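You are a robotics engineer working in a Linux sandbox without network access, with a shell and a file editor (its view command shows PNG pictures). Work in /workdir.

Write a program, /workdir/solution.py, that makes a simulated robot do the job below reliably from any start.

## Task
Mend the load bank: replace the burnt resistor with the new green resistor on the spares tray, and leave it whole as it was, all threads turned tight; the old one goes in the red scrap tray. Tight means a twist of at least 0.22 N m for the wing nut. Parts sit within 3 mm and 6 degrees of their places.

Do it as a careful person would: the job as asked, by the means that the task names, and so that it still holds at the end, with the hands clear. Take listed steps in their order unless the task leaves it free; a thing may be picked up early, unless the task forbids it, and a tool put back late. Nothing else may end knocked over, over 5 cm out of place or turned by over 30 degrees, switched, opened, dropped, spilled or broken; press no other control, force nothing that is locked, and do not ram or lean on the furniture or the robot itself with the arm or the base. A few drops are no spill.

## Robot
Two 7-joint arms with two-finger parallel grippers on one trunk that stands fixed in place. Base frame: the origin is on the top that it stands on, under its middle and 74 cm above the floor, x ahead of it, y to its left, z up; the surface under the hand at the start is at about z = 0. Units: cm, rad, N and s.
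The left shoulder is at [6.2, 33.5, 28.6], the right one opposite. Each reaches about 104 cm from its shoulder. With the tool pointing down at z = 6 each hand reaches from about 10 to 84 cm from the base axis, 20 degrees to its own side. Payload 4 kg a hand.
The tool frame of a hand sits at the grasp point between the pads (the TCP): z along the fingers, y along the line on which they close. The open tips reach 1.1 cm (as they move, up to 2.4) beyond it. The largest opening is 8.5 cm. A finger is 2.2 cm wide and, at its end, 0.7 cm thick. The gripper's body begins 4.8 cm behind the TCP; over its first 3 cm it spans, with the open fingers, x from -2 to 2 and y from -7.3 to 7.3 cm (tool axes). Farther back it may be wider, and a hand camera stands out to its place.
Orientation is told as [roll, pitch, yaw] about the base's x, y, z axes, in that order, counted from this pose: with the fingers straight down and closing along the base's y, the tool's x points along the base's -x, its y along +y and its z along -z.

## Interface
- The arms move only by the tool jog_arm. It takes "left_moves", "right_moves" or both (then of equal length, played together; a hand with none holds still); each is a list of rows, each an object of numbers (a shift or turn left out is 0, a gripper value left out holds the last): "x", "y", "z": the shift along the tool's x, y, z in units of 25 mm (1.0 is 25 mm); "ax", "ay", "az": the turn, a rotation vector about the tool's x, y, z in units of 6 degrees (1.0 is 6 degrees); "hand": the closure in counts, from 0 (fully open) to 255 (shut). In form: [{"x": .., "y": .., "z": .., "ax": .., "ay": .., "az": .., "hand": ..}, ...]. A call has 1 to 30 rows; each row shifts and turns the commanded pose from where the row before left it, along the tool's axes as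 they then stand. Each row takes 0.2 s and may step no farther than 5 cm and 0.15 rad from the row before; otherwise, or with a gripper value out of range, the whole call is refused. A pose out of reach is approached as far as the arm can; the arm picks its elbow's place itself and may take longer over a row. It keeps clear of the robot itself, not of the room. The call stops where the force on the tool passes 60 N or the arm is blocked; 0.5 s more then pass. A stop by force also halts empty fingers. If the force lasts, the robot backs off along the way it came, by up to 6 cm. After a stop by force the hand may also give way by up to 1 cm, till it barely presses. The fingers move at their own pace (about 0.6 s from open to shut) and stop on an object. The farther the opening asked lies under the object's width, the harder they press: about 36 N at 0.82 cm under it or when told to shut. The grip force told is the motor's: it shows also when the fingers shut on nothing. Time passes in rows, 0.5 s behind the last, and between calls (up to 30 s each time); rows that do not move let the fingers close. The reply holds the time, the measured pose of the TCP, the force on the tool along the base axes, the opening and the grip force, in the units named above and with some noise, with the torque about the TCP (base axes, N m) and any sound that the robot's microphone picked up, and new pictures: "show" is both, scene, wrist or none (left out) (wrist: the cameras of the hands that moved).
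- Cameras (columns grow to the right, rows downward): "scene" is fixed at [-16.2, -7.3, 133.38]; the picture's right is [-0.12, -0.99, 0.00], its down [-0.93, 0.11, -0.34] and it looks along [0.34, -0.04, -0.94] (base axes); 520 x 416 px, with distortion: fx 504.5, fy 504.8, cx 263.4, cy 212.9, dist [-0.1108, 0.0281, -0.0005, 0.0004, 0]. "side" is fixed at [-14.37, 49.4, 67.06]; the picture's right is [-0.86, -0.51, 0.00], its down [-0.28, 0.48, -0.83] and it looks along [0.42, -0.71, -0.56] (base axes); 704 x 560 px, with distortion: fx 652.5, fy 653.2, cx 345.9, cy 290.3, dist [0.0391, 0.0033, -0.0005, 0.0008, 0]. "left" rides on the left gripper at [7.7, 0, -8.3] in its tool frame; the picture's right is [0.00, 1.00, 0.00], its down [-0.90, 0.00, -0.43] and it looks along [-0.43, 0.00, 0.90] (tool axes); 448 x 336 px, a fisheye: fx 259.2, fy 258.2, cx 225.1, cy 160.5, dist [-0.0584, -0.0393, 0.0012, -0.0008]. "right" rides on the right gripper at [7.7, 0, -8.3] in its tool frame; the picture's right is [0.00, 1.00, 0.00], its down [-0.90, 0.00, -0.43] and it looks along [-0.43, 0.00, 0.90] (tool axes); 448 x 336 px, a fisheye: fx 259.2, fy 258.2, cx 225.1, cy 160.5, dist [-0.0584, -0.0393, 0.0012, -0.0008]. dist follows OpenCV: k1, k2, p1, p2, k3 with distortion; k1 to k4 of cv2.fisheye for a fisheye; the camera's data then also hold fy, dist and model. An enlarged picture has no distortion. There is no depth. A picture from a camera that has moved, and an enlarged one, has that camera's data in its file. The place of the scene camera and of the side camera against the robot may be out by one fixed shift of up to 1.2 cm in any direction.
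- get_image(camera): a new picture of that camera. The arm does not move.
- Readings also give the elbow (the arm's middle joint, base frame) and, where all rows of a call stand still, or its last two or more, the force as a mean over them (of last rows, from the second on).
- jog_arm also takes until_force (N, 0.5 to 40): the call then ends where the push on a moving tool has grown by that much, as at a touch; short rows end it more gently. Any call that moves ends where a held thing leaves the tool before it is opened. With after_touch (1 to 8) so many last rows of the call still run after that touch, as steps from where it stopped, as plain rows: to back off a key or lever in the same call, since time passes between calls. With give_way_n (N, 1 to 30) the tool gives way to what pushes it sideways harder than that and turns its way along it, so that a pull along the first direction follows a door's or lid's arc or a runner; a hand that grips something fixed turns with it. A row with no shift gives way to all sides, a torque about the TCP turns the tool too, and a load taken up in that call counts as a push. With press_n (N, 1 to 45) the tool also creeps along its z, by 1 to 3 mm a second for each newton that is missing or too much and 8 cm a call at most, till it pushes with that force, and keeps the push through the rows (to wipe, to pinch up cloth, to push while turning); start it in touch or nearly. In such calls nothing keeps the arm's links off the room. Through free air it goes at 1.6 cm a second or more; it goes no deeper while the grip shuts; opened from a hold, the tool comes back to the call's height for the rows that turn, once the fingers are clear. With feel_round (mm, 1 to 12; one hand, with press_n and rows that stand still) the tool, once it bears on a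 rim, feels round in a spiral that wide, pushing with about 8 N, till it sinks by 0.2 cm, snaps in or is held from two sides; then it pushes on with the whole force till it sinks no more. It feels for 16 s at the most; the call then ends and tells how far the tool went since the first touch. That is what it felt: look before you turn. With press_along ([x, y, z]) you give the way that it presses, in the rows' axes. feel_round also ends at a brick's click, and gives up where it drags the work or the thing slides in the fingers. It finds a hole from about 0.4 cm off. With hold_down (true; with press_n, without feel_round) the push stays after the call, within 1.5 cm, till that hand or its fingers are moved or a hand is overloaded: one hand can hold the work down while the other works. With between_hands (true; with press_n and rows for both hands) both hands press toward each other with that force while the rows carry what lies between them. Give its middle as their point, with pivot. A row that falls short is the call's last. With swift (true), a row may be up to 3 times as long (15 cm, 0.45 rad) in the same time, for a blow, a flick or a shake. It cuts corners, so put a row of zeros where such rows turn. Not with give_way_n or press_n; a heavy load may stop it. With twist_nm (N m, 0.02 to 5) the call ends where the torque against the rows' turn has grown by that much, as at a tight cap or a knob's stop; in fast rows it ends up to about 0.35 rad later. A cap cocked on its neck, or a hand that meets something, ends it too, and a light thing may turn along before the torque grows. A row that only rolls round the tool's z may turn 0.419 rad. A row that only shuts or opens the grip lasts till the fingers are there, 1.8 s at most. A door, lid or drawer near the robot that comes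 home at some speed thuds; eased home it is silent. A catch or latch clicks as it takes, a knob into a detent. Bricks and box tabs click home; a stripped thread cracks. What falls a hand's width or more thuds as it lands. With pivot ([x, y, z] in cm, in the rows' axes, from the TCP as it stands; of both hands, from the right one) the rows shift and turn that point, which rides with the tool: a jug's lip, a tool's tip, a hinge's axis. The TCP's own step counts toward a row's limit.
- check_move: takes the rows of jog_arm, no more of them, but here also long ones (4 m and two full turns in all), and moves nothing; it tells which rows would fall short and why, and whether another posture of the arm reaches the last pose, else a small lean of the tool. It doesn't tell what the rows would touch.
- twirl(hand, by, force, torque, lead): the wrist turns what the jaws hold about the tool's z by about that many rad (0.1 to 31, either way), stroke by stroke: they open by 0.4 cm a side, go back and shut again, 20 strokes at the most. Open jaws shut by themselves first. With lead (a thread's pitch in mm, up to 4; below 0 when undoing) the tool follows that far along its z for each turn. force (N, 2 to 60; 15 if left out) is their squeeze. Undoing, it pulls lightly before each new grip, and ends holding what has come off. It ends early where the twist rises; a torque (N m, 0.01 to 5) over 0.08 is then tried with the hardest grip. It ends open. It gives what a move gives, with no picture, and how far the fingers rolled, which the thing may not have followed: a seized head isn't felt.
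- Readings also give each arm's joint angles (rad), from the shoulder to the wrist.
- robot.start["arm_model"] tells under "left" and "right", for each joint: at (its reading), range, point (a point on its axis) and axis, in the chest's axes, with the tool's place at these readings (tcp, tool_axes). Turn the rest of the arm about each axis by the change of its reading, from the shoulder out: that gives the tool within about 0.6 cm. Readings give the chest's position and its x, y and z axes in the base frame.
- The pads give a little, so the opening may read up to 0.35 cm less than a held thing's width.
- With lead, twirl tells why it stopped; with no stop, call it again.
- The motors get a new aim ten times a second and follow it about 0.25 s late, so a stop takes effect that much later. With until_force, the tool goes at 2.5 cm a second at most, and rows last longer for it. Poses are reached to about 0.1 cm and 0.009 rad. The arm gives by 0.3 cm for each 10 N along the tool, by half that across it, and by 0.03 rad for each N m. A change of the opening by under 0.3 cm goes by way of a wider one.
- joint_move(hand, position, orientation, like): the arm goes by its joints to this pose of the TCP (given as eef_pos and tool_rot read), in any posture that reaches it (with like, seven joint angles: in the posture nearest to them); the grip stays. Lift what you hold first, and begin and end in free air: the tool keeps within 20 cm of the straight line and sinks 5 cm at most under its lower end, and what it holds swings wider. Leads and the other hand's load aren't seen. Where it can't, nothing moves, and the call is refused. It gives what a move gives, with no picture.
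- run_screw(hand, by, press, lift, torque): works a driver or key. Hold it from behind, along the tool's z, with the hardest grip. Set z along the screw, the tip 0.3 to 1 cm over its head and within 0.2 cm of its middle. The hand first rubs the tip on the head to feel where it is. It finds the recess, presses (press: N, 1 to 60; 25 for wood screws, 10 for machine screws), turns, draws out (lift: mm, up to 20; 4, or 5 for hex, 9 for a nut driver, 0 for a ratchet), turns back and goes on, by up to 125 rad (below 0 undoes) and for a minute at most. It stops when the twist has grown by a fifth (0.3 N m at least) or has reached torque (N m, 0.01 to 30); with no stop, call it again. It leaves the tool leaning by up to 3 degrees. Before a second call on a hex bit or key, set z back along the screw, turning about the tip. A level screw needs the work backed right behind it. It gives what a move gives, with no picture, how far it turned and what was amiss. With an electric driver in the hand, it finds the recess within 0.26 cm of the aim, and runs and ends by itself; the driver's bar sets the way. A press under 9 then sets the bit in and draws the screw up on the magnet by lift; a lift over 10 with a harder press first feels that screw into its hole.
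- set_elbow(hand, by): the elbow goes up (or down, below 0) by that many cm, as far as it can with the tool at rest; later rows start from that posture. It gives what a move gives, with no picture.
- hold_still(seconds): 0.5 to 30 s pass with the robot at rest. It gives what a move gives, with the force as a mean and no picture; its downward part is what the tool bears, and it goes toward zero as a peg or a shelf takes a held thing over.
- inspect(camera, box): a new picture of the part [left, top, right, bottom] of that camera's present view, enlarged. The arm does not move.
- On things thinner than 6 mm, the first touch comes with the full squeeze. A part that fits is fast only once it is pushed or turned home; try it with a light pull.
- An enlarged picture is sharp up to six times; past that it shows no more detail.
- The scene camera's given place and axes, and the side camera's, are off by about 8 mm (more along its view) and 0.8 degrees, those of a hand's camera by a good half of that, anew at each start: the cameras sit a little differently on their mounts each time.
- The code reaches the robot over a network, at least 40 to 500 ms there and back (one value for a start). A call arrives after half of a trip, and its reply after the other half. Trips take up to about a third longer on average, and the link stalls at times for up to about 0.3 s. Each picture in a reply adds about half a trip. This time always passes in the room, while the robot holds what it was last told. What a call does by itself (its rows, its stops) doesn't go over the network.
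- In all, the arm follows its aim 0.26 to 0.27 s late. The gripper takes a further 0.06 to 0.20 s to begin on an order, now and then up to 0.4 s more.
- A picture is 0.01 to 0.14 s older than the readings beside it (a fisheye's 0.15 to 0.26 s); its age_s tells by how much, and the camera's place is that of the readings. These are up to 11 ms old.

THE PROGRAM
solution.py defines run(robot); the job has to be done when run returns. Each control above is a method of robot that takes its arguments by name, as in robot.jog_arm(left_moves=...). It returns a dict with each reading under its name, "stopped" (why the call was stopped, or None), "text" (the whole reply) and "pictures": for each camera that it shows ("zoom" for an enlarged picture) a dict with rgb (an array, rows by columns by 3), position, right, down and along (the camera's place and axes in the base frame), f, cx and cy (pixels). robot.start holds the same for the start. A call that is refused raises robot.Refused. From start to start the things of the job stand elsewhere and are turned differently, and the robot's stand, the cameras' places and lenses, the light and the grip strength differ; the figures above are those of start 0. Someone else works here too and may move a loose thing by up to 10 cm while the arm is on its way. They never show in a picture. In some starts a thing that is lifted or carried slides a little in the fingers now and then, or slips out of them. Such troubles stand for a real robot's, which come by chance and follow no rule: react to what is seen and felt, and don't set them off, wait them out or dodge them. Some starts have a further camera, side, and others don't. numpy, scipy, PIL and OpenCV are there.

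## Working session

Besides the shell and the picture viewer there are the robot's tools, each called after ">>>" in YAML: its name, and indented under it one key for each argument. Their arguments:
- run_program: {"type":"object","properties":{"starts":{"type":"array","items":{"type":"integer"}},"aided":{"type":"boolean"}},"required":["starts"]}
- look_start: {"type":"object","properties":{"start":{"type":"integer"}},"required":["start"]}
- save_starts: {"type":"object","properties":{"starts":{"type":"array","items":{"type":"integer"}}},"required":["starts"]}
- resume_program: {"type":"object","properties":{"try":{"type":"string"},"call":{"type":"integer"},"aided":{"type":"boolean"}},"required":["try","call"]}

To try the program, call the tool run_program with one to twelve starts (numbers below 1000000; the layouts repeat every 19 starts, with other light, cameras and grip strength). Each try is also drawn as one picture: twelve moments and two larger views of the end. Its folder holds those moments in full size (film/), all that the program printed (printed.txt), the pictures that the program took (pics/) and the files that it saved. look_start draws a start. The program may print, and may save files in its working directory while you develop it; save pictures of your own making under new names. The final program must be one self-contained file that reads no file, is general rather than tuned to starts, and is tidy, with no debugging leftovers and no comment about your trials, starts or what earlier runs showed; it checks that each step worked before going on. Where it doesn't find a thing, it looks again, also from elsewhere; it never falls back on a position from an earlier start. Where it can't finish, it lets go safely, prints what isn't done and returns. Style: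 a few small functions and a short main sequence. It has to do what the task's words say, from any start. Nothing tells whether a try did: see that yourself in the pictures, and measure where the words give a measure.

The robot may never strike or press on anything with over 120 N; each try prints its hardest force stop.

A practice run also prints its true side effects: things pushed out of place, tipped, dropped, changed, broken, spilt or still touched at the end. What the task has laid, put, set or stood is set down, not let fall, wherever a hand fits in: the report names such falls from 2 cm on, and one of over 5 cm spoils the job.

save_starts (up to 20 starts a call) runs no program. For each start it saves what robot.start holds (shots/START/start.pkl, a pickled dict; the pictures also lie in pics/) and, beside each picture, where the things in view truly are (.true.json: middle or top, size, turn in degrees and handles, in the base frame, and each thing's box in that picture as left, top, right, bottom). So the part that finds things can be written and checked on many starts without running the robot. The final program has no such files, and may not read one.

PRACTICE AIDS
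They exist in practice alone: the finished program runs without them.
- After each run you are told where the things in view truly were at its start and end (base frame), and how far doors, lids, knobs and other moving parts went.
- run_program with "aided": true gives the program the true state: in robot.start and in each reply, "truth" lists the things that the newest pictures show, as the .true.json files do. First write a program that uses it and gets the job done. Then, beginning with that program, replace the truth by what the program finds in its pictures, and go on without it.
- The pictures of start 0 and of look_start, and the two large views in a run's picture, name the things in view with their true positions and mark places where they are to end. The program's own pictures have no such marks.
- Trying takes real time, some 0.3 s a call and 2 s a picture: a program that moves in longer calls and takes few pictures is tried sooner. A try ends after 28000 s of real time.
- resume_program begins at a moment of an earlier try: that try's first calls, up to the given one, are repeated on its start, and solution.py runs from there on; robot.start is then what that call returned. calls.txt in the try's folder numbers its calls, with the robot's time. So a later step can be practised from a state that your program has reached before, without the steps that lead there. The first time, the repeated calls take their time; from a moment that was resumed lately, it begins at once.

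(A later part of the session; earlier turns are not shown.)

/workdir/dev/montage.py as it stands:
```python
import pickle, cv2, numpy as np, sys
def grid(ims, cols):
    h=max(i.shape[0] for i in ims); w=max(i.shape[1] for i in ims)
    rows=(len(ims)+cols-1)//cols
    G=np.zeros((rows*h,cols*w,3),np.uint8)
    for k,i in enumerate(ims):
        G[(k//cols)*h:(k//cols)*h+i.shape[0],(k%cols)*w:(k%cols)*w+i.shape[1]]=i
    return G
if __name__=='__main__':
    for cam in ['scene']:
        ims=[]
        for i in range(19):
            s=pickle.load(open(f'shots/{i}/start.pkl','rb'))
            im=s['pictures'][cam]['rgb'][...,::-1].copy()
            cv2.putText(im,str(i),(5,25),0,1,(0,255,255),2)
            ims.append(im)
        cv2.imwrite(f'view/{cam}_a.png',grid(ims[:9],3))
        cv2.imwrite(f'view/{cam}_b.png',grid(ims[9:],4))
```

```bash
cd /workdir; wc -l src/*.py dev/hook.py dev/vt.py; cat src/a_geom.py src/b_vision.py
```

```text
  133 src/a_geom.py
  186 src/b_vision.py
  129 src/c_arm.py
  153 src/d_bench.py
  180 src/e_find.py
  254 src/f_work.py
   67 dev/hook.py
   48 dev/vt.py
 1150 total
"""Mend the load bank with the right arm, guided by its hand camera and by touch."""
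import dataclasses
import functools
import itertools

import cv2
import numpy as np
from numpy import cos, pi, sin
from numpy.linalg import inv, norm
from scipy.optimize import least_squares
from scipy.spatial.transform import Rotation


# ---------------------------------------------------------------- poses (4 x 4, cm and rad)

def nudge(vector):
    """The pose for a shift and a rotation vector."""
    T = np.eye(4)
    T[:3, 3] = vector[:3]
    T[:3, :3] = Rotation.from_rotvec(vector[3:]).as_matrix()
    return T


def pose(x=0.0, y=0.0, z=0.0, yaw=0.0, pitch=0.0):
    return nudge([x, y, z, 0, 0, yaw]) @ nudge([0, 0, 0, 0, pitch, 0])


def apply(T, points):
    return np.asarray(points) @ T[:3, :3].T + T[:3, 3]


def raised(T, height):
    """The pose moved straight up or down to this height."""
    return pose(z=height - T[2, 3]) @ T


def heading(T):
    return np.arctan2(T[1, 0], T[0, 0])


def wrap(angle, period=2 * pi):
    return (angle + period / 2) % period - period / 2


def apart(A, B):
    return norm(A[:2, 3] - B[:2, 3])


def unit(vectors):
    return vectors / (norm(vectors, axis=-1, keepdims=True) + 1e-9)


# ---------------------------------------------------------------- shapes of the parts

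def box(size, x=0.0, y=0.0, z=0.0, pitch=0.0):
    return "box", pose(x, y, z, pitch=pitch) @ np.diag([*np.divide(size, 2), 1])


def drum(radius, low, high, x=0.0):
    return "drum", pose(x, 0, (low + high) / 2) @ np.diag([radius, radius, (high - low) / 2, 1])


def ring(radius, z, x=0.0):
    return "ring", pose(x, 0, z) @ np.diag([radius, radius, 1, 1])


def placed(shapes, T):
    return [(kind, T @ S) for kind, S in shapes]


RODS = (-4.2, 4.2)
ROD_TOP, THREAD_START, BAR_TOP, LEAD = 16.8, 16.1, 15.5, 0.1
BUSH = [drum(2.2, 0.7, 1.8), drum(1.2, 0, 0.7), ring(0.42, 1.8)]
STUD = [drum(0.3, 1.3, ROD_TOP - 0.1), ring(0.2, ROD_TOP)] + placed(BUSH, pose(z=3.1, pitch=pi))
BASE = [box((17.9, 9.92, 1.15), z=0.575)] + [shape for x in RODS for shape in placed(STUD, pose(x))]
TUBE = [drum(2.0, 0, 11), ring(1.295, 10.88)]
LUGS = [box((1.4, 0.17, 0.8), 2.7, 0, z) for z in (0.95, 10.05)]
BAR = [box((13.2, 2.2, 1.0), z=0.5)] + [ring(0.42, 1.0, x) for x in RODS]
NUT = [drum(0.695, 0, 0.95), ring(0.39, 0.95)] + [box((1.5, 0.33, 0.72), s * 1.08, 0, 0.98, -s * 0.97) for s in (-1, 1)]
TRAY = [wall for s in (-1, 1) for wall in (box((17, 0.5, 3.5), 0, s * 5.75, 1.75), box((0.5, 11, 3.5), s * 8.25, 0, 1.75))]

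CORNERS = np.array(list(itertools.product((-1, 1), repeat=3)))
BOX_EDGES = [(a, b) for a, b in itertools.combinations(CORNERS, 2) if (a != b).sum() == 1]


def outline(shapes, eye, step):
    """Points on the edges of the shapes as seen from the eye, and the edges' directions."""
    points, ways = [], []
    for kind, S in shapes:
        lines = list(BOX_EDGES) if kind == "box" else []
        if kind != "box":
            a = np.linspace(0, 2 * pi, max(12, int(2 * pi * norm(S[:3, 0]) / step)), endpoint=False)
            for z in (1, -1) if kind == "drum" else (0,):
                points.append(apply(S, np.c_[cos(a), sin(a), np.full(len(a), z)]))
                ways.append(np.c_[-sin(a), cos(a), 0 * a] @ S[:3, :3].T)
        x, y, _ = apply(inv(S), eye)
        if kind == "drum" and np.hypot(x, y) > 1.5:
            for a in np.arctan2(y, x) + np.array([-1, 1]) * np.arccos(1 / np.hypot(x, y)):
                lines.append(([cos(a), sin(a), -1], [cos(a), sin(a), 1]))
        for a, b in (apply(S, line) for line in lines):
            count = int(round(norm(b - a) / step))
            points.append(a + np.outer((np.arange(count) + 0.5) / max(count, 1), b - a))
            ways.append(np.tile(b - a, (count, 1)))
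    return np.vstack(points), unit(np.vstack(ways))


def hidden(points, eye, shapes):
    """Which points lie behind or inside the shapes, seen from the eye."""
    out = np.zeros(len(points), bool)
    for kind, S in shapes:
        if kind == "ring":
            continue
        to_unit = inv(S @ np.diag([*(1 - 0.015 / norm(S[:3, :3], axis=0)), 1]))
        p = apply(to_unit, points)
        d = apply(to_unit, eye) - p + 1e-9
        enter, leave = np.sort([(-1 - p) / d, (1 - p) / d], axis=0)
        enter, leave = np.maximum(enter.max(1), 0), np.minimum(leave.min(1), 1)
        if kind == "drum":
            a, b, c = (d[:, :2] ** 2).sum(1), (p * d)[:, :2].sum(1), (p[:, :2] ** 2).sum(1) - 1
            root = np.sqrt(np.maximum(b * b - a * c, 0))
            enter, leave = np.maximum(enter, (-b - root) / a), np.minimum(leave, (root - b) / a)
        out |= enter < leave
    return out


def gaps(points, shapes):
    """Each point's distance from the room that the shapes sweep as they come down along their z."""
    out = np.full(len(points), np.inf)
    for _, S in shapes:
        p = apply(inv(S), points)
        beyond = np.maximum(np.c_[np.abs(p[:, :2]), -p[:, 2]] - 1, 0)
        out = np.minimum(out, norm(beyond * norm(S[:3, :3], axis=0), axis=1))
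    return out


# ---------------------------------------------------------------- seeing

def sample(image, uv):
    """The image's values at these pixel places; zero outside it."""
    flat = np.ascontiguousarray(uv, np.float32).reshape(-1, 1, 2)
    parts = [cv2.remap(image, flat[i:i + 30000], None, cv2.INTER_LINEAR) for i in range(0, len(flat), 30000)]
    return np.concatenate(parts).reshape(uv.shape[:-1] + image.shape[2:])


class View:
    """A picture with its camera; for the hand camera also the tool's pose and the fingers."""

    def __init__(self, picture, tool=np.eye(4), fingers=(), mount=np.eye(4)):
        self.lens, self.tool, self.fingers, self.mount = picture, tool, list(fingers), mount
        self.told = np.eye(4)
        self.told[:3] = np.array([picture[key] for key in ("right", "down", "along", "position")]).T
        self.light = np.log(cv2.GaussianBlur(picture["rgb"].astype(np.float32), (0, 0), 0.8) + 20)
        gx, gy = (cv2.Sobel(self.light, -1, *order, scale=1 / 8) for order in ((1, 0), (0, 1)))
        self.grain = np.dstack([(gx * gx - gy * gy).mean(2), (2 * gx * gy).mean(2)])
        self.grain /= np.sqrt(norm(self.grain, axis=2, keepdims=True)) + 1e-9
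        self.faint = max(2.5 * np.median(norm(self.grain, axis=2)), 0.008)

    def colours(self):
        """Masks of the colours that matter, judged against the mat; "any" is what the hand leaves in sight."""
        light = np.log(cv2.GaussianBlur(self.lens["rgb"].astype(np.float32), (0, 0), 1.0) + 5)
        tint, level = light[..., [0, 2]] - light[..., [1]], light[..., 1]
        votes, *bins = np.histogram2d(*tint.reshape(-1, 2).T, 50, [(-0.4, 0.1)] * 2,
                                      weights=((level > 4) * np.clip(-tint.mean(2), 0, 0.12) ** 3).ravel())
        peak = np.unravel_index(cv2.GaussianBlur(votes, (0, 0), 1.5).argmax(), votes.shape)
        tint -= [bins[0][peak[0]] + 0.005, bins[1][peak[1]] + 0.005]
        mat = (norm(tint, axis=2) < 0.08) & (level > 3.4)
        red, green = tint[..., 0] > 0.7, (tint[..., 0] < 0.05) & (tint[..., 1] < -0.15)
        grey, level = ~(mat | red | green), level - np.median(level[mat])
        sight = (light.max(2) > 2.8).astype(np.float32)
        for shape in self.fingers:
            corners = self.project(outline([shape], self.camera()[:3, 3], 0.5)[0])
            cv2.fillConvexPoly(sight, cv2.convexHull(np.clip(corners, -2000, 2000).astype(np.int32)), 0)
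        masks = dict(any=1, mat=mat, red=red, not_red=~red, green=green, grey=grey,
                     dark=grey & (level < 0.05), pale=grey & (level > -0.2))
        return {name: mask * sight for name, mask in masks.items()}

    def camera(self, mount=None):
        return self.tool @ (self.mount if mount is None else mount) @ inv(self.tool) @ self.told

    def project(self, points, mount=None):
        lens = self.lens
        x, y, z = np.moveaxis(apply(inv(self.camera(mount)), points), -1, 0)
        k, r = lens.get("dist", np.zeros(4)), np.hypot(x, y) + 1e-9
        if lens.get("model") == "fisheye":
            a = np.minimum(np.arctan2(r, z), 1.3)
            bent = a * (1 + k[0] * a ** 2 + k[1] * a ** 4 + k[2] * a ** 6 + k[3] * a ** 8)
        else:
            a = r / np.maximum(z, r / 2)
            bent = a * (1 + k[0] * a ** 2 + k[1] * a ** 4)
        return np.stack([lens["f"] * bent * x / r + lens["cx"],
                         lens.get("fy", lens["f"]) * bent * y / r + lens["cy"]], -1)

    def within(self, uv):
        return np.all((uv > 3) & (uv < np.array(self.light.shape[1::-1]) - 4), -1)

    def scale(self, points):
        """Pixels per cm at these points."""
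        return self.lens["f"] / norm(points - self.camera()[:3, 3], axis=-1)

    def edges(self, shapes, screens, step):
        """The shapes' edge points in sight: places, pixels, normals in the picture, pixels per cm."""
        eye = self.camera()[:3, 3]
        points, ways = outline(shapes, eye, step)
        uv = self.project(points)
        along = self.project(points + 0.01 * ways) - uv
        scale = self.scale(points)
        keep = self.within(uv) & (norm(along, axis=1) > 0.003 * scale)
        keep &= ~hidden(points, eye, shapes + screens + self.fingers)
        return points[keep], uv[keep], unit(along[keep])[:, ::-1] * [1, -1], scale[keep]

    def match(self, shapes, screens, reach):
        """For each edge point in sight the likeliest edge in the picture, and its weight."""
        points, uv, normal, scale = self.edges(shapes, screens, min(6 / self.scale(shapes[0][1][:3, 3]), 0.3))
        if not len(points):
            return points, uv, normal, scale, scale
        spread = np.maximum(reach * scale, 1.2)
        grid = np.linspace(-2.5, 2.5, int(min(20 * spread.max(), 300)) | 1)
        places = uv[:, None] + (spread[:, None] * grid)[..., None] * normal[:, None]
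        strength = np.maximum((sample(self.grain, places) * doubled(normal)[:, None]).sum(-1), 0)
        peak = (strength > np.roll(strength, 1, 1)) & (strength >= np.roll(strength, -1, 1))
        peak[:, [0, -1]] = False
        weight = peak * strength ** 2 / (strength ** 2 + self.faint ** 2)
        best = np.arange(len(uv)), (weight * strength ** 0.3 * np.exp(-grid ** 2 / 2)).argmax(1)
        return points, places[best], normal, spread, weight[best]


def doubled(normal):
    """Directions with twice the angle, so that an edge's two signs count alike."""
    x, y = normal.T
    return np.c_[x * x - y * y, 2 * x * y]


def fit(shapes, T, views, slack, screens=(), reach=0.3, calibrate=False):
    """Refine a pose on the pictures' edges; slack is how far each of its six freedoms may be out.

    Returns the pose and the share of its outline that is seen. With calibrate the hand
    camera's mount is solved for as well.
    """
    slack = np.r_[slack, [0.5] * 3 + [0.02] * 3 if calibrate else [0] * 6]
    free, mount, x = np.eye(12)[slack > 0] * slack, views[0].mount, np.zeros((slack > 0).sum())
    for reach in np.geomspace(reach, 0.025, 6):
        now = T @ nudge((x @ free)[:6])
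        found = [view.match(placed(shapes, now), list(screens), reach) for view in views]

        def misses(x):
            moved, aim = T @ nudge((x @ free)[:6]) @ inv(now), mount @ nudge((x @ free)[6:])
            return [((view.project(apply(moved, points), aim) - uv) * normal).sum(1) / spread
                    for view, (points, uv, normal, spread, _) in zip(views, found)]

        def residuals(x):
            miss = 2 * np.concatenate(misses(x))
            return np.r_[x, trust * np.sign(miss) * np.sqrt(np.log1p(miss ** 2))]

        weight = np.concatenate([f[4] for f in found])
        trust = np.concatenate([f[4] * np.sqrt(40 / max(len(f[4]), 40)) for f in found])
        x = least_squares(residuals, x, max_nfev=8).x
        for view in views:
            view.mount = mount @ nudge((x @ free)[6:])
    seen = weight * (np.abs(np.concatenate(misses(x))) < 1)
    return T @ nudge((x @ free)[:6]), seen.sum() / max(len(seen), 20)


def lattice(half_x, half_y, pitch, z=0.0):
    x, y = (np.arange(-(half // pitch), half // pitch + 1) * pitch for half in (half_x, half_y))
    return np.array([(a, b, z) for a in x for b in y])


def border(half_x, half_y, z=0.0):
    return np.array([(half_x * a, half_y * b, z) for a, b, _ in lattice(1, 1, 0.5) if max(abs(a), abs(b)) == 1])


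def circle(radius, z, x=0.0):
    return np.array([(x + radius * cos(a), radius * sin(a), z) for a in np.arange(8) * pi / 4])


def share(views, colour, points, screens=None):
    """The share of the points (last but one axis) in sight that show this colour."""
    hits, seen = 0, 0.1 * points.shape[-2]
    for view in views:
        uv = view.project(points)
        if screens:
            uv[hidden(points, view.camera()[:3, 3], screens)] = -9
        hits, seen = hits + sample(view.colours[colour], uv).sum(-1), seen + sample(view.colours["any"], uv).sum(-1)
    return hits / seen


def peaks(scores, places, spacing, count):
    """The (row, column) of the highest scores whose places (columns) lie apart."""
    for _ in range(count):
        i, j = np.unravel_index(scores.argmax(), scores.shape)
        yield i, j
        scores[:, norm(places - places[j], axis=1) < spacing] = -np.inf


def spot(cues, views, places, turns=(0,), count=1):
    """The poses at these places where a thing's colours are met best, each with its score (0 to 1)."""
    scores = np.array([np.prod([share(views, colour, apply(pose(yaw=turn), points) + places[:, None])
                                for colour, points in cues], 0) for turn in turns])
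    return [(scores[i, j] ** (1 / len(cues)), pose(*places[j], turns[i])) for i, j in peaks(scores, places, 6, count)]


def search(shapes, T, views, span, turns=(0,), screens=(), count=3):
    """The poses within span of T, turned by one of the turns, that lie best on the pictures' edges."""
    size = max(norm(S[:3, :3], axis=0).max() for _, S in shapes)
    scales = [view.scale(T[:3, 3]) for view in views]
    pitch = max(span / 40, 0.08, 1 / max(scales))
    shifts = lattice(span, span, pitch)
    poses = [pose(*T[:3, 3], turn) @ pose(*-T[:3, 3]) @ T for turn in turns]
    scores = np.zeros((len(poses), len(shifts)))
    for view, scale in zip(views, scales):
        field = view.grain / (norm(view.grain, axis=2, keepdims=True) + 2 * view.faint)
        field = cv2.GaussianBlur(field, (0, 0), max(0.6 * pitch * scale, 0.7))
        for score, P in zip(scores, poses):
            points, _, normal, _ = view.edges(placed(shapes, P), list(screens), size / 7)
            if len(points):
                values = sample(field, view.project(points + shifts[:, None])) * doubled(normal)
                score += values.sum((1, 2)) / np.sqrt(len(points))
    return [pose(*shifts[j]) @ poses[i] for i, j in peaks(scores, shifts, 3 * pitch, count)]
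```

```bash
cd /workdir; cat src/c_arm.py src/d_bench.py
```

```text
# ---------------------------------------------------------------- the arm

class Stuck(Exception):
    """A step did not work."""


class Arm:
    """One arm. Its poses are those of the TCP with z up the hand and x toward the hand camera."""

    def __init__(self, robot, side):
        self.robot, self.side, self.reply = robot, side, robot.start
        self.lens, self.mount = robot.start["pictures"][side], np.eye(4)
        joints = robot.start["arm_model"][side]["point"]
        self.shoulder = np.add(robot.start["chest position"], [*joints[0][:2], joints[1][2]])
        self.camera = inv(self.pose) @ View(self.lens).told

    def read(self, name):
        return np.array(self.reply[f"{self.side}_{name}"])

    @property
    def pose(self):
        turn = Rotation.from_euler("xyz", self.read("tool_rot")).as_rotvec()
        return nudge([*self.read("eef_pos"), *turn]) @ pose(yaw=pi)

    def bearing(self, T):
        """The heading at which the wrist is in the middle of its range: camera away from the shoulder."""
        x, y, _ = T[:3, 3] - self.shoulder
        return np.arctan2(y, x)

    def wound(self, T):
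        """How far the wrist is turned from the middle of its range at this pose."""
        return wrap(heading(T) - self.bearing(T))

    def jog(self, rows, **options):
        """Play rows; returns why they were stopped, if they were."""
        for i in range(0, len(rows), 30):
            self.reply = self.robot.jog_arm(**{f"{self.side}_moves": rows[i:i + 30]}, **options)
            if self.reply["stopped"]:
                break
        if "left the tool" in (self.reply["stopped"] or ""):
            raise Stuck("the part slipped out of the fingers")
        return self.reply["stopped"]

    def rows(self, goal, step=4.0):
        """Rows along the straight line to a pose; the wrist turns the way it has room for."""
        start, wrist = self.pose, self.read("joint angles")[6]
        turn = self.wound(goal) - wrist - wrap(self.wound(start) - wrist) + wrap(self.bearing(goal) - self.bearing(start))
        leans = [Rotation.from_matrix((pose(yaw=-heading(T)) @ T)[:3, :3]).as_rotvec() for T in (start, goal)]
        shift, lean = goal[:3, 3] - start[:3, 3], leans[1] - leans[0]
        count = int(max(norm(shift) / step, (abs(turn) + norm(lean)) / 0.14)) + 1
        path = [pose(*start[:3, 3] + s * shift, heading(start) + s * turn) @ nudge([0, 0, 0, *leans[0] + s * lean])
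                for s in np.linspace(0, 1, count + 1)]
        return [row(inv(a) @ b) for a, b in zip(path, path[1:])]

    def go(self, goal):
        stopped = self.jog(self.rows(goal) + [{}])
        if stopped or norm(self.pose[:3, 3] - goal[:3, 3]) > 2:
            raise Stuck(f"the arm did not get to {goal[:3, 3].round()}: {stopped or 'out of reach'}")

    def travel(self, goal):
        """Rise to the goal's height and cross over to it, well clear of the shoulder."""
        if self.pose[2, 3] < goal[2, 3] - 1:
            self.go(raised(self.pose, goal[2, 3]))
        swing = wrap(self.bearing(goal) - self.bearing(self.pose))
        if abs(swing) > 1:
            via = pose(yaw=swing / 2) @ self.pose
            via[:2, 3] = apply(pose(*self.shoulder, self.bearing(goal) - swing / 2), [30, 0, 0])[:2]
            self.go(via)
        self.go(goal)

    def feel(self, goal, step=0.5, force=4.0):
        """Move gently to a pose unless something is met on the way; tells whether it was."""
        return bool(self.jog(self.rows(goal, step), until_force=force))

    def settle(self, goal, point=(0, 0, 0), within=0.04):
        """Work off the last of the miss at a pose, judged sideways at a point that rides with the hand."""
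        for _ in range(8):
            miss = inv(self.pose) @ goal
            if norm((apply(goal, point) - apply(self.pose, point))[:2]) < within and abs(miss[2, 3]) < 0.15:
                break
            self.jog([row(miss, 0.7), {}])

    def open(self, width):
        self.jog([{"hand": float(np.clip(255 * (1 - width / 8.5), 0, 255))}])

    def twist(self):
        """The torque on the hand about the upright, as the mean of a few readings."""
        moments = [self.robot.hold_still(seconds=0.5)[f"{self.side}_moment"] for _ in range(4)]
        return np.mean(moments, 0)[2]

    def view(self, picture):
        return View(picture, self.pose, placed(gripper(self.read("grip_width")), self.pose), self.mount)

    def glance(self):
        """The hand camera's whole picture."""
        return self.view(self.robot.get_image(camera=self.side)["pictures"][self.side])

    def look(self, points):
        """An enlarged picture of these points."""
        told = self.pose @ self.camera
        lens = dict(self.lens, **dict(zip(("right", "down", "along", "position"), told[:3].T)))
        uv, size = self.view(lens).project(points), np.array(lens["rgb"].shape[1::-1])
        half = np.clip(np.ptp(uv, axis=0).max() / 2 + 8, 38, 150)
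        middle = np.clip((uv.min(0) + uv.max(0)) / 2, half, size - half)
        frame = [int(edge) for edge in (*middle - half, *middle + half)]
        return self.view(self.robot.inspect(camera=self.side, box=frame)["pictures"]["zoom"])


def row(move, part=1.0):
    """A jog row for a move given in the hand's frame, or for a part of it."""
    turn = Rotation.from_matrix(move[:3, :3]).as_rotvec(degrees=True)
    values = part * np.r_[move[:3, 3] / 2.5, turn / 6] * [1, -1, -1, 1, -1, -1]
    return dict(zip(("x", "y", "z", "ax", "ay", "az"), values.tolist()))


def gripper(width):
    """The shapes of the fingers and the body at this opening, in the hand's frame."""
    tip, half = 2.3 - 1.3 * (width / 8.5) ** 2.5, width / 2
    shapes = [box((7.5, 7.5, 6), z=10)]
    for side in (-1, 1):
        shapes += [box((2.4, 0.75, 3.8), 0, side * (half + 0.375), 1.9 - tip),
                   box((2.0, 1.0, 3.6), 0, side * (half + 1.0), 2.2 - tip),
                   box((3.6, 4.4, 6.0), 0, side * (half + 2.2), 6.3 - tip)]
    return shapes


PALM_AND_CAMERA = [box((4, 8, 2), z=5.8), box((7, 8, 2), 7, 0, 6.5)]


# ---------------------------------------------------------------- the parts and the bench

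@dataclasses.dataclass(eq=False)
class Part:
    """A thing of the job: how it looks, how it is gripped, and where it is."""
    name: str
    shapes: list
    cues: list                  # colours, and the points of the part that show them
    period: float               # the turn after which its body looks the same; 0 if it is round
    grip: float = 0.0           # the TCP's height above its foot
    width: float = 0.0          # between the pads
    opening: float = 0.0
    angles: tuple = (0.0,)      # the hand's headings on it, each also half a turn on
    lugs: tuple = ()
    seat: np.ndarray = None     # its pose in the whole bank
    holder: object = None       # the bank or the arm, if it rides with one
    local: np.ndarray = None    # its pose on the holder; None until it is found

    @property
    def pose(self):
        return self.holder.pose @ self.local if self.holder else self.local

    @property
    def found(self):
        return self.local is not None and getattr(self.holder, "found", True)

    def put(self, T, holder=None):
        self.holder, self.local = holder, inv(holder.pose) @ T if holder else T

    @property
    def body(self):
        return self.shapes + list(self.lugs)

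    def size(self):
        """Half its length, half its width, and its height."""
        return np.abs(outline(self.body, [0, 0, 100], 0.5)[0]).max(0)

    @property
    def bounds(self):
        return [box(self.size * [2, 2, 1], z=self.size[2] / 2)]


def new_nut():
    cues = [("grey", lattice(1, 0, 0.5, 1)), ("mat", circle(2.8, 0))]
    return Part("wing nut", NUT, cues, pi, grip=2.6, width=1.35, opening=4.6)


def new_bush():
    cues = [("pale", circle(1.6, 1.8)), ("mat", circle(4.2, 0))]
    return Part("ceramic bush", BUSH, cues, 0, grip=2.8, width=4.4, opening=6.2, angles=np.arange(8) * pi / 8)


def new_resistor(name):
    cues = [("pale", circle(1.7, 11)), ("green", np.outer((2, 3.5, 5, 6.5), (0, 0, 1))), ("mat", circle(8.5, 0))]
    return Part(name, TUBE, cues, 0, grip=10.8, width=3.95, opening=5.8, angles=np.linspace(-0.8, 0.8, 7), lugs=LUGS)


BANK_CUES = [("dark", border(8, 4, 1.3)), ("mat", border(10.5, 6.5)), ("mat", border(12, 8)),
             ("grey", np.vstack([circle(1.2, 14.5, x) for x in RODS]))]
TRAY_CUES = [("red", border(7.3, 4.8, 3.5)), ("not_red", border(10.5, 8, 3.5))]
BAR_CUES = [("grey", lattice(6, 0, 1, 1)), ("mat", border(8.5, 3))]
ABOVE_BANK = ROD_TOP + 2.5


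class Bench:
    """The robot and all that is known of the things before it."""

    def __init__(self, robot):
        self.robot, self.arm = robot, Arm(robot, "right")
        self.bank, self.tray = Part("load bank", BASE, BANK_CUES, pi), Part("scrap tray", TRAY, TRAY_CUES, pi)
        self.bar = Part("clamp bar", BAR, BAR_CUES, pi, grip=2.55, width=2.2, opening=4.2)
        self.nuts, self.bush, self.other_bush = [new_nut(), new_nut()], new_bush(), new_bush()
        self.burnt, self.sound, self.spare = (new_resistor(f"{kind} resistor") for kind in ("burnt", "sound", "new"))
        self.parts = [self.bank, self.tray, self.bar, *self.nuts, self.bush, self.other_bush,
                      self.burnt, self.sound, self.spare]
        self.views, self.clutter = [], np.zeros((0, 3))
        x, y, _ = self.arm.shoulder
        self.trunk = [drum(7.3, 0, 14), drum(2.5, 14, 24, -1)]
        self.trunk += placed([drum(5.5, 0, 35)], pose(x, y)) + placed([drum(5.5, 0, 35)], pose(x, -y))
        self.assemble(RODS[0])

    def assemble(self, rod):
        """Note the bank as whole, with the burnt resistor on this rod."""
        seats = {self.nuts[0]: pose(rod, 0, BAR_TOP), self.nuts[1]: pose(-rod, 0, BAR_TOP), self.bar: pose(z=14.5),
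                 self.bush: pose(rod, 0, 12.7), self.other_bush: pose(-rod, 0, 12.7),
                 self.burnt: pose(rod, 0, 2.4, -pi / 2), self.sound: pose(-rod, 0, 2.4, -pi / 2)}
        for part, seat in seats.items():
            part.holder, part.local, part.seat = self.bank, seat, seat
        self.spare.seat = self.burnt.seat

    def whole(self, part):
        """A part's shapes with those of the parts on it, in its own frame."""
        return part.shapes + [s for other in self.parts if other.holder is part for s in placed(other.body, other.local)]

    def around(self, *parts):
        """The shapes of all things that have been found, but for these parts and what they hold."""
        others = [p for p in self.parts if p not in parts and (p.holder or p) not in parts and p.found]
        return [shape for other in others for shape in placed(other.body, other.pose)]

    def room(self, places, but=None):
        """Each place's distance from the nearest thing that has been found standing on the table."""
        standing = [p for p in self.parts if p.found and not p.holder and p is not but]
        return gaps(places + [0, 0, 50], [shape for p in standing for shape in placed(p.bounds, p.pose)])

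    def held(self):
        return next((part for part in self.parts if part.holder is self.arm), None)

    def chart(self):
        """Note how high unknown things may stand: all is taken as filled that was never seen against the mat."""
        cells, levels = lattice(50, 90, 1.5) + [40, 0, 0], np.array([0, 3, 6, 10, 15, 22, 27])
        points = cells[:, None] + np.outer(levels, (0, 0, 1))
        free = sum(sample(view.colours["mat"], view.project(points)) > 0.9 for view in self.views) > 0
        cells[:, 2] = np.where(free.any(1), levels[free.argmax(1)], 36)
        self.clutter = cells[(cells[:, 2] > 0) & (self.room(cells) > 2.5)]

    def rating(self, part=None, load=()):
        """A function that tells how ill a hand's pose suits the arm and its surroundings; inf if it cannot be."""
        arm, opening = self.arm, part.opening if part else 8.5
        solid = outline(self.around(part, arm) + self.trunk, [0, 0, 1000], 1.0)[0]
        if self.burnt.holder is self.bank and self.tray.found:
            solid = np.vstack([solid, apply(self.tray.pose, circle(3.5, 12))])
        hand = gripper(opening) + PALM_AND_CAMERA + list(load)

        def rate(G):
            low, high = (norm(apply(T, [0, 0, 31]) - arm.shoulder) for T in (G, raised(G, max(G[2, 3], carry_height(part)))))
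            if abs(arm.wound(G)) > 2.2 or low < 25.3 or high > 71:
                return np.inf
            near = [gaps(p[norm(p[:, :2] - G[:2, 3], axis=1) < 25], placed(hand, G)) for p in (solid, self.clutter)]
            if (near[0] < 0.3).any():
                return np.inf
            crowding = sum((np.maximum(3 - gap, 0) ** 2).sum() for gap in near)
            return 0.03 * crowding + 0.3 * arm.wound(G) ** 2 + 6 * norm(G[:2, 2]) + 0.5 * max(27 - low, high - 69, 0)

        return rate


def carry_height(part):
    """The TCP's height at which the fingers and this part pass over the bank."""
    return ABOVE_BANK + max(part.grip if part else 0, 2.7)


def headings(arm, places):
    """Upright poses at these places, at several headings within the wrist's range."""
    return [pose(*place, arm.bearing(pose(*place)) + turn) for place in places for turn in np.linspace(-1.6, 1.6, 5)]


def cheapest(options, cost):
    """The option that costs least, or None if none can be."""
    costs = [cost(option) for option in options]
    return options[np.argmin(costs)] if costs and min(costs) < np.inf else None
```

```bash
cd /workdir; cat src/e_find.py src/f_work.py
```

```text
# ---------------------------------------------------------------- finding the parts

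SEEN = 0.45     # the share of its outline by which a part counts as seen


def turns_within(part, span):
    """The turns to try for a part whose rim may be out by span."""
    step = 0.4 / part.size[0]
    count = int(min(span / 0.4, part.period / 2 / step))
    return np.arange(-count, count + 1) * step


def recognise(bench, part, T, view, span):
    """The pose near T at which the part best fits the picture, and the share of it that is seen there."""
    shapes, screens = bench.whole(part), bench.around(part)
    slack = [1, 1, 0, 0, 0, 0.2 * bool(part.period)]
    guesses = search(shapes, T, [view], span, turns_within(part, span), screens, count=2)
    T, seen = max((fit(shapes, guess, [view], slack, screens) for guess in guesses), key=lambda found: found[1])
    if part.lugs:
        screens = screens + placed(shapes, T)
        guesses = search(part.lugs, T, [view], 0, np.arange(0, 2 * pi, 0.06), screens, count=1)
        T = fit(part.lugs, guesses[0], [view], [0, 0, 0, 0, 0, 0.2], screens, reach=0.15)[0]
    return T, seen


def examine(bench, part, span=1.0, focus=None):
    """Look closely at a part where it should be, and correct its pose; tells whether it is there."""
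    x, y, z = part.size + [span, span, 0]
    points = apply(part.pose, np.vstack([border(x, y), border(x, y, z)]) if focus is None else focus)
    T, seen = recognise(bench, part, part.pose, bench.arm.look(points), span)
    if seen > SEEN:
        part.put(T, part.holder)
    return seen > SEEN


def overlook(bench, place):
    """Bring the hand camera high over a place, or as near to it as is safe."""
    rate = bench.rating()
    options = headings(bench.arm, lattice(24, 24, 6, 33) + [*place[:2], 0])
    goal = cheapest(options, lambda G: rate(G) + 0.2 * norm(G[:2, 3] - place[:2]))
    if goal is not None:
        bench.arm.travel(goal)
    return goal is not None


def candidates(bench, part, views, middle):
    """The poses round about the middle at which the pictures show the part's colours, likeliest first."""
    places = lattice(42, 42, min(part.size[1] / 2.5, 1.5) + 0.3) + [*middle[:2], 0]
    places = places[bench.room(places, part) > 0]
    found = spot(part.cues, views, places, turns_within(part, 99)[::3], count=3)
    return [T for score, T in found if score > 0.45]


def seek(bench, part, middle, views=()):
    """Find a part anew: in the pictures at hand, else from over the middle, else from further round about."""
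    for place in [None] * bool(views) + [middle, *circle(20, 0) + middle]:
        if place is not None:
            if not overlook(bench, place):
                continue
            views = [bench.arm.glance()]
        for T in candidates(bench, part, views, middle):
            part.put(T)
            if overlook(bench, T[:3, 3]) and examine(bench, part, span=3):
                return
    raise Stuck(f"the {part.name} cannot be found")


def locate(bench, part, focus=None):
    """Make sure of a part's place; tells whether it was still about where it had been."""
    before = part.pose
    if part.holder is bench.bank:
        stayed = locate(bench, bench.bank, about(part.local))
        return stayed and (part not in bench.nuts or sight_nut(bench, part))
    if examine(bench, part, 1.5, focus):
        return apart(before, part.pose) < 1.5 and abs(wrap(heading(part.pose) - heading(before))) < 0.3
    seek(bench, part, before[:3, 3])
    return False


def about(seat):
    """The points to look at, in the bank's frame, for work at a seat."""
    x, _, z = seat[:3, 3]
    return np.vstack([circle(4, z, x), circle(4, ROD_TOP, x)] if x else [border(8, 3, ROD_TOP)])


def sight_nut(bench, nut):
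    """Correct how the wings of a nut on its rod point; tells whether the nut is there."""
    view, screens = bench.arm.look(apply(nut.pose, circle(2.5, 1))), bench.around(nut)
    guess = search(NUT, nut.pose, [view], 0.16, turns_within(nut, 99), screens, count=1)[0]
    T, seen = fit(NUT, guess, [view], [0.1, 0.1, 0.1, 0, 0, 0.2], screens, reach=0.15)
    nut.local = nut.local @ pose(yaw=heading(inv(nut.pose) @ T))
    if seen < SEEN:
        raise Stuck("the wing nut is not seen on its rod")
    return True


def sight_held(bench, part):
    """Correct how a part sits in the fingers."""
    arm, (x, y, z) = bench.arm, part.size
    view = arm.look(apply(part.pose, np.vstack([border(x, y), border(x, y, z)])))
    shapes = placed(part.body, part.local)
    T, seen = fit(shapes, arm.pose, [view], [0.2, 0.2, 0.05, 0.01, 0.02, 0.05])
    if seen < SEEN or abs(arm.read("grip_width") - part.width) > 0.4:
        raise Stuck(f"the {part.name} is not properly in the fingers")
    part.put(T @ part.local, arm)


def fixed_views(robot):
    cameras = [name for name in ("scene", "side") if name in robot.start["pictures"]]
    return [View(robot.get_image(camera=name)["pictures"][name]) for name in cameras]


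def guess_bank(bench, view):
    """Where a fixed camera's picture shows the bank best, and the share of it that is seen there."""
    shapes = [shape for shape in bench.whole(bench.bank) if norm(shape[1][:3, 0]) > 1.5]
    found = []
    for _, T in spot(BANK_CUES, [view], lattice(45, 80, 1.5) + [45, 0, 0], np.arange(12) * pi / 12, count=3):
        T = search(shapes, T, [view], 3, np.arange(-3, 4) * 0.07, count=1)[0]
        found.append(fit(shapes, T, [view], [1, 1, 0, 0, 0, 0.1]))
    return max(found, key=lambda found: found[1])


def find_bank(bench):
    """Find the bank roughly, take the idle arm out of the way, and bring the hand camera over the bank."""
    idle, bank = Arm(bench.robot, "left"), bench.bank
    bench.views = fixed_views(bench.robot)
    bench.chart()
    for view in bench.views:
        T, seen = guess_bank(bench, view)
        if seen > 0.48:
            bank.put(T)
            break
    if apart(idle.pose, T) < 45:
        idle.jog([row(inv(idle.pose) @ pose(30, 50, 35, heading(idle.pose)), 1 / 20)] * 20)
    if not bank.found or not overlook(bench, T[:3, 3]) or not examine(bench, bank, span=4):
        seek(bench, bank, bench.arm.pose[:3, 3])


def walk_round(bench):
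    """Enlarged pictures of the bank from several sides; the whole pictures are kept for the chart."""
    arm, rate, close = bench.arm, bench.rating(), []
    for turn, x, y, z in ((0, 4, 0, 36), (-1.6, 0, 7, 27), (-1.6, 0, -7, 27), (0, -4, 0, 24), (1.6, 0, 7, 27), (1.6, 0, -7, 27)):
        goal = pose(*bench.bank.pose[:2, 3], z, arm.bearing(bench.bank.pose) + turn) @ pose(x, y)
        if rate(goal) < np.inf:
            arm.jog(arm.rows(goal) + [{}] * 2)
            close.append(arm.look(apply(bench.bank.pose, np.vstack([border(9, 5), border(7, 2, 17)]))))
            bench.views.append(arm.glance())
    return close


def survey(bench):
    """Learn the hand camera's mount from the bank, tell the resistors apart, and find the tray and the spare."""
    find_bank(bench)
    arm, bank, bench.views = bench.arm, bench.bank, []
    views, shapes, T = walk_round(bench), bench.whole(bank), bank.pose
    for reach in (1.0, 0.2):
        T, seen = fit(shapes, T, views, [1, 1, 0, 0, 0, 0.1], reach=reach, calibrate=True)
    if seen < SEEN or len(views) < 3:
        raise Stuck("the load bank is not seen well enough")
    arm.mount = views[0].mount
    for view in bench.views:
        view.mount = arm.mount
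    lugs = placed(LUGS, bench.burnt.seat) + placed(LUGS, bench.sound.seat)
    bodies = [shape for shape in placed(shapes, T) if norm(shape[1][:3, 1]) > 0.1]
    bank.put(max((T, T @ pose(yaw=pi)), key=lambda T: fit(lugs, T, views, [0.05, 0.05, 0, 0, 0, 0], bodies, 0.05)[1]))
    coats = {x: apply(bank.pose, np.vstack([circle(2.05, z, x) for z in np.arange(4.5, 11.6, 0.5)])) for x in RODS}
    bench.assemble(min(RODS, key=lambda x: share(views, "green", coats[x], bodies)))
    glances = bench.views[:]
    for view in fixed_views(bench.robot):
        seen_at, seen = guess_bank(bench, view)
        if seen > 0.48 and apart(seen_at, bank.pose) < 5:
            view.mount = pose(*(bank.pose - seen_at)[:3, 3])
            bench.views.append(view)
    bench.chart()
    for part in (bench.tray, bench.spare):
        seek(bench, part, bank.pose[:3, 3], bench.views)
        bench.views.append(arm.glance())
    bench.chart()


# ---------------------------------------------------------------- handling the parts

def hover(G, height):
    """The pose back along the hand at this height."""
    return G @ pose(z=max(height - G[2, 3], 0) / G[2, 2])


def choose_grip(bench, part, goal=None):
    """The hand's best pose on a part, in the part's frame, that also serves at the goal; None if there is none."""
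    rate, poses = bench.rating(part), [T for T in (part.pose, goal) if T is not None]
    leans = [0] if part in bench.nuts else np.radians([0, 8, -8, 16, -16, 24, -24, 31])
    grips = [pose(0, 0, part.grip, angle + half, lean) for lean in leans for angle in part.angles for half in (0, pi)]
    return cheapest(grips, lambda grip: sum(rate(T @ grip) for T in poses))


def close_on(bench, part, G):
    """Shut the fingers on a part at this pose of the hand; tells whether they hold it."""
    arm = bench.arm
    arm.settle(G, within=0.07)
    arm.open(part.width - 1)
    if abs(arm.read("grip_width") - part.width) > 0.4:
        arm.open(part.opening)
        return False
    part.put(part.pose, arm)
    return True


def grasp(bench, part, goal=None):
    """Grip a part where it is; tells whether the grip also serves at the goal."""
    arm = bench.arm
    for _ in range(5):
        arm.open(part.opening)
        grip = choose_grip(bench, part, goal)
        serves = grip is not None
        grip = grip if serves else choose_grip(bench, part)
        if grip is None:
            raise Stuck(f"the hand cannot get at the {part.name}")
        arm.travel(hover(part.pose @ grip, carry_height(None) + 1))
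        if locate(bench, part):
            G = part.pose @ grip
            arm.go(hover(G, arm.pose[2, 3]))
            if not arm.feel(G) and close_on(bench, part, G):
                return serves
    raise Stuck(f"the {part.name} cannot be gripped")


def lift(bench, part):
    """Draw the held part straight up until it is clear of the bank."""
    arm = bench.arm
    top = raised(arm.pose, carry_height(part))
    for _ in range(3):
        if not arm.feel(top, force=7):
            return sight_held(bench, part)
        arm.settle(raised(top, arm.pose[2, 3] - 0.3))
    raise Stuck(f"the {part.name} does not come off")


def lower(bench, part, T):
    """Let the held part down to a pose, and a little past it, until it bears; tells whether it does."""
    arm, G = bench.arm, T @ inv(part.local)
    above = pose(z=1.0) @ G
    if arm.pose[2, 3] > above[2, 3] + 0.3 and arm.feel(above):
        return True
    arm.settle(above, part.local[:3, 3])
    return arm.feel(pose(z=-0.6) @ G, step=0.15)


def release(bench, part, holder=None):
    """Let go of the held part where it is, and draw the hand back."""
    arm = bench.arm
    part.put(pose(*part.pose[:3, 3], heading(part.pose)), holder)
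    arm.open(part.opening)
    arm.go(hover(arm.pose, carry_height(None) + 1))


def set_down(bench, part, places, is_free):
    """Stand the held part at the best of the places (a function), once a look from above shows it free."""
    arm = bench.arm
    for _ in range(4):
        rate = bench.rating(part, placed(part.bounds, part.local))
        options = [T @ pose(yaw=-heading(inv(part.local))) for T in headings(arm, places())]
        T = cheapest(options, lambda T: rate(T @ inv(part.local)) + 0.08 * apart(T, bench.bank.pose))
        if T is None:
            break
        above = raised(T @ inv(part.local), carry_height(part))
        arm.travel(above)
        if is_free(T):
            sight_held(bench, part)
            if lower(bench, part, T) and part.pose[2, 3] < T[2, 3] + 0.4:
                release(bench, part)
                part.put(raised(part.pose, T[2, 3]))
                return
            arm.go(above)
    raise Stuck(f"there is no place to set the {part.name} down")


def park(bench, part):
    """Stand the held part on a free place of the mat."""
    def is_free(T):
        points = apply(T, lattice(*part.size[:2] + 2, 0.7))
        free = share([bench.arm.glance()], "mat", points, placed(part.body, part.pose)) > 0.7
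        bench.clutter = bench.clutter if free else np.vstack([bench.clutter, points[::5] + [0, 0, 12]])
        return free

    set_down(bench, part, lambda: lattice(33, 33, 3) + bench.bank.pose[:3, 3], is_free)
    locate(bench, part)


def mount(bench, part, seat):
    """Thread the held part onto its rod and down to this pose in the bank's frame."""
    arm, bank = bench.arm, bench.bank
    for attempt in range(4):
        above = raised(bank.pose @ seat @ inv(part.local), carry_height(part))
        arm.travel(pose(yaw=heading(above)) @ pose(-4, 2.5) @ pose(yaw=-heading(above)) @ above)
        if not locate(bench, bank, about(seat)):
            continue
        sight_held(bench, part)
        arm.go(raised(bank.pose @ seat @ inv(part.local), carry_height(part)))
        for offset in [np.zeros(3), *circle(0.05 + 0.05 * attempt, 0)[attempt % 2::2]]:
            T = pose(*offset) @ bank.pose @ seat
            gates = [z for z in sorted({THREAD_START, T[2, 3]})[::-1] if part.pose[2, 3] > z - 0.3 or z == T[2, 3]]
            if any(lower(bench, part, raised(T, z)) for z in gates) and abs(part.pose[2, 3] - T[2, 3]) < 0.3:
                return
            arm.feel(pose(z=1.6 if part.pose[2, 3] < T[2, 3] else 0.5) @ arm.pose, force=7)
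        lift(bench, part)
    raise Stuck(f"the {part.name} does not go into its place")


# ---------------------------------------------------------------- the wing nuts

def turn_nut(bench, nut, angle, rest=0, **options):
    """Turn the gripped nut about its rod, following the thread; returns why it was stopped, if it was."""
    count = int(abs(angle) / 0.14) + 1
    step = nut.local @ pose(z=LEAD * angle / count / (2 * pi), yaw=angle / count) @ inv(nut.local)
    return bench.arm.jog([row(step)] * count + [{}] * rest, **options)


def stroke(bench, nut, way, **options):
    """Turn the gripped nut up (way 1) or down (way -1) to the end of the wrist's half turn."""
    return turn_nut(bench, nut, way * pi / 2 - bench.arm.wound(bench.arm.pose), **options)


def leave_nut(bench, nut, height):
    """Open the fingers and note the nut on its rod at this height."""
    turn = heading(inv(bench.bank.pose) @ nut.pose)
    nut.holder, nut.local = bench.bank, pose(nut.seat[0, 3], 0, np.clip(height, BAR_TOP, THREAD_START), turn)
    bench.arm.open(nut.opening)


def regrip(bench, nut, way, height):
    """Let go of the nut, turn the hand half a turn back, and grip it again where it is now seen."""
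    arm = bench.arm
    leave_nut(bench, nut, height)
    arm.jog([row(pose(yaw=-way * pi / 8))] * 8 + [{}])
    if locate(bench, nut):
        G = nut.pose @ pose(z=nut.grip)
        G = G @ pose(yaw=pi * (abs(wrap(heading(G) - heading(arm.pose))) > pi / 2))
        if abs(arm.wound(G)) < 2.2:
            arm.go(G)
            if close_on(bench, nut, G):
                return
    grasp(bench, nut)


def unscrew(bench, nut, height):
    """Turn the gripped nut up from this height until a light pull takes it off the thread."""
    arm = bench.arm
    for _ in range(24):
        before = arm.wound(arm.pose)
        if stroke(bench, nut, 1):
            break
        height += LEAD * (arm.wound(arm.pose) - before) / (2 * pi)
        if height > THREAD_START - 0.02:
            at = arm.pose
            if not arm.feel(pose(z=0.9) @ at, step=0.2):
                return
            arm.go(at)
        regrip(bench, nut, 1, height)
    raise Stuck("the wing nut does not come undone")


def tighten(bench, nut, height):
    """Turn the gripped nut down from this height until it is tight."""
    arm = bench.arm
    for _ in range(20):
        before = arm.wound(arm.pose)
        stopped = stroke(bench, nut, -1, twist_nm=0.2)
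        height += LEAD * (arm.wound(arm.pose) - before) / (2 * pi)
        while stopped and arm.wound(arm.pose) > -2.2:
            if arm.twist() > 0.34:
                leave_nut(bench, nut, height)
                arm.go(hover(arm.pose, carry_height(None) + 1))
                if height > BAR_TOP + 0.15:
                    raise Stuck("the wing nut binds above the bar")
                return
            turn_nut(bench, nut, -0.05)
        regrip(bench, nut, -1, height)
    raise Stuck("the wing nut does not get tight")


# ---------------------------------------------------------------- the job

def take(bench, part, goal=None):
    """Pick a part up; tells whether the grip also serves at the goal."""
    thread = part.local[2, 3] if part in bench.nuts and part.holder is bench.bank else None
    serves = grasp(bench, part, goal)
    if thread:
        unscrew(bench, part, thread)
    lift(bench, part)
    return serves


def set_aside(bench, part):
    take(bench, part)
    park(bench, part)


def scrap(bench, part):
    take(bench, part)
    set_down(bench, part, lambda: [apply(bench.tray.pose, [0, 0, 0.5])], lambda T: locate(bench, bench.tray))
    locate(bench, part)


def install(bench, part):
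    is_nut = part in bench.nuts
    while not take(bench, part, None if is_nut else bench.bank.pose @ part.seat):
        park(bench, part)
    if is_nut:
        rod = bench.bank.pose @ part.seat
        turn = bench.arm.bearing(rod) - heading(inv(part.local)) - heading(rod)
        mount(bench, part, raised(part.seat, THREAD_START) @ pose(yaw=turn))
        tighten(bench, part, THREAD_START)
    else:
        mount(bench, part, part.seat)
        release(bench, part, bench.bank)
        part.local = part.seat


def retighten(bench, nut):
    grasp(bench, nut)
    tighten(bench, nut, BAR_TOP)


def run(robot):
    bench = Bench(robot)
    survey(bench)
    for part in (*bench.nuts, bench.bar, bench.bush):
        set_aside(bench, part)
    scrap(bench, bench.burnt)
    for part in (bench.spare, bench.bush, bench.bar, *bench.nuts):
        install(bench, part)
    retighten(bench, bench.nuts[0])
```

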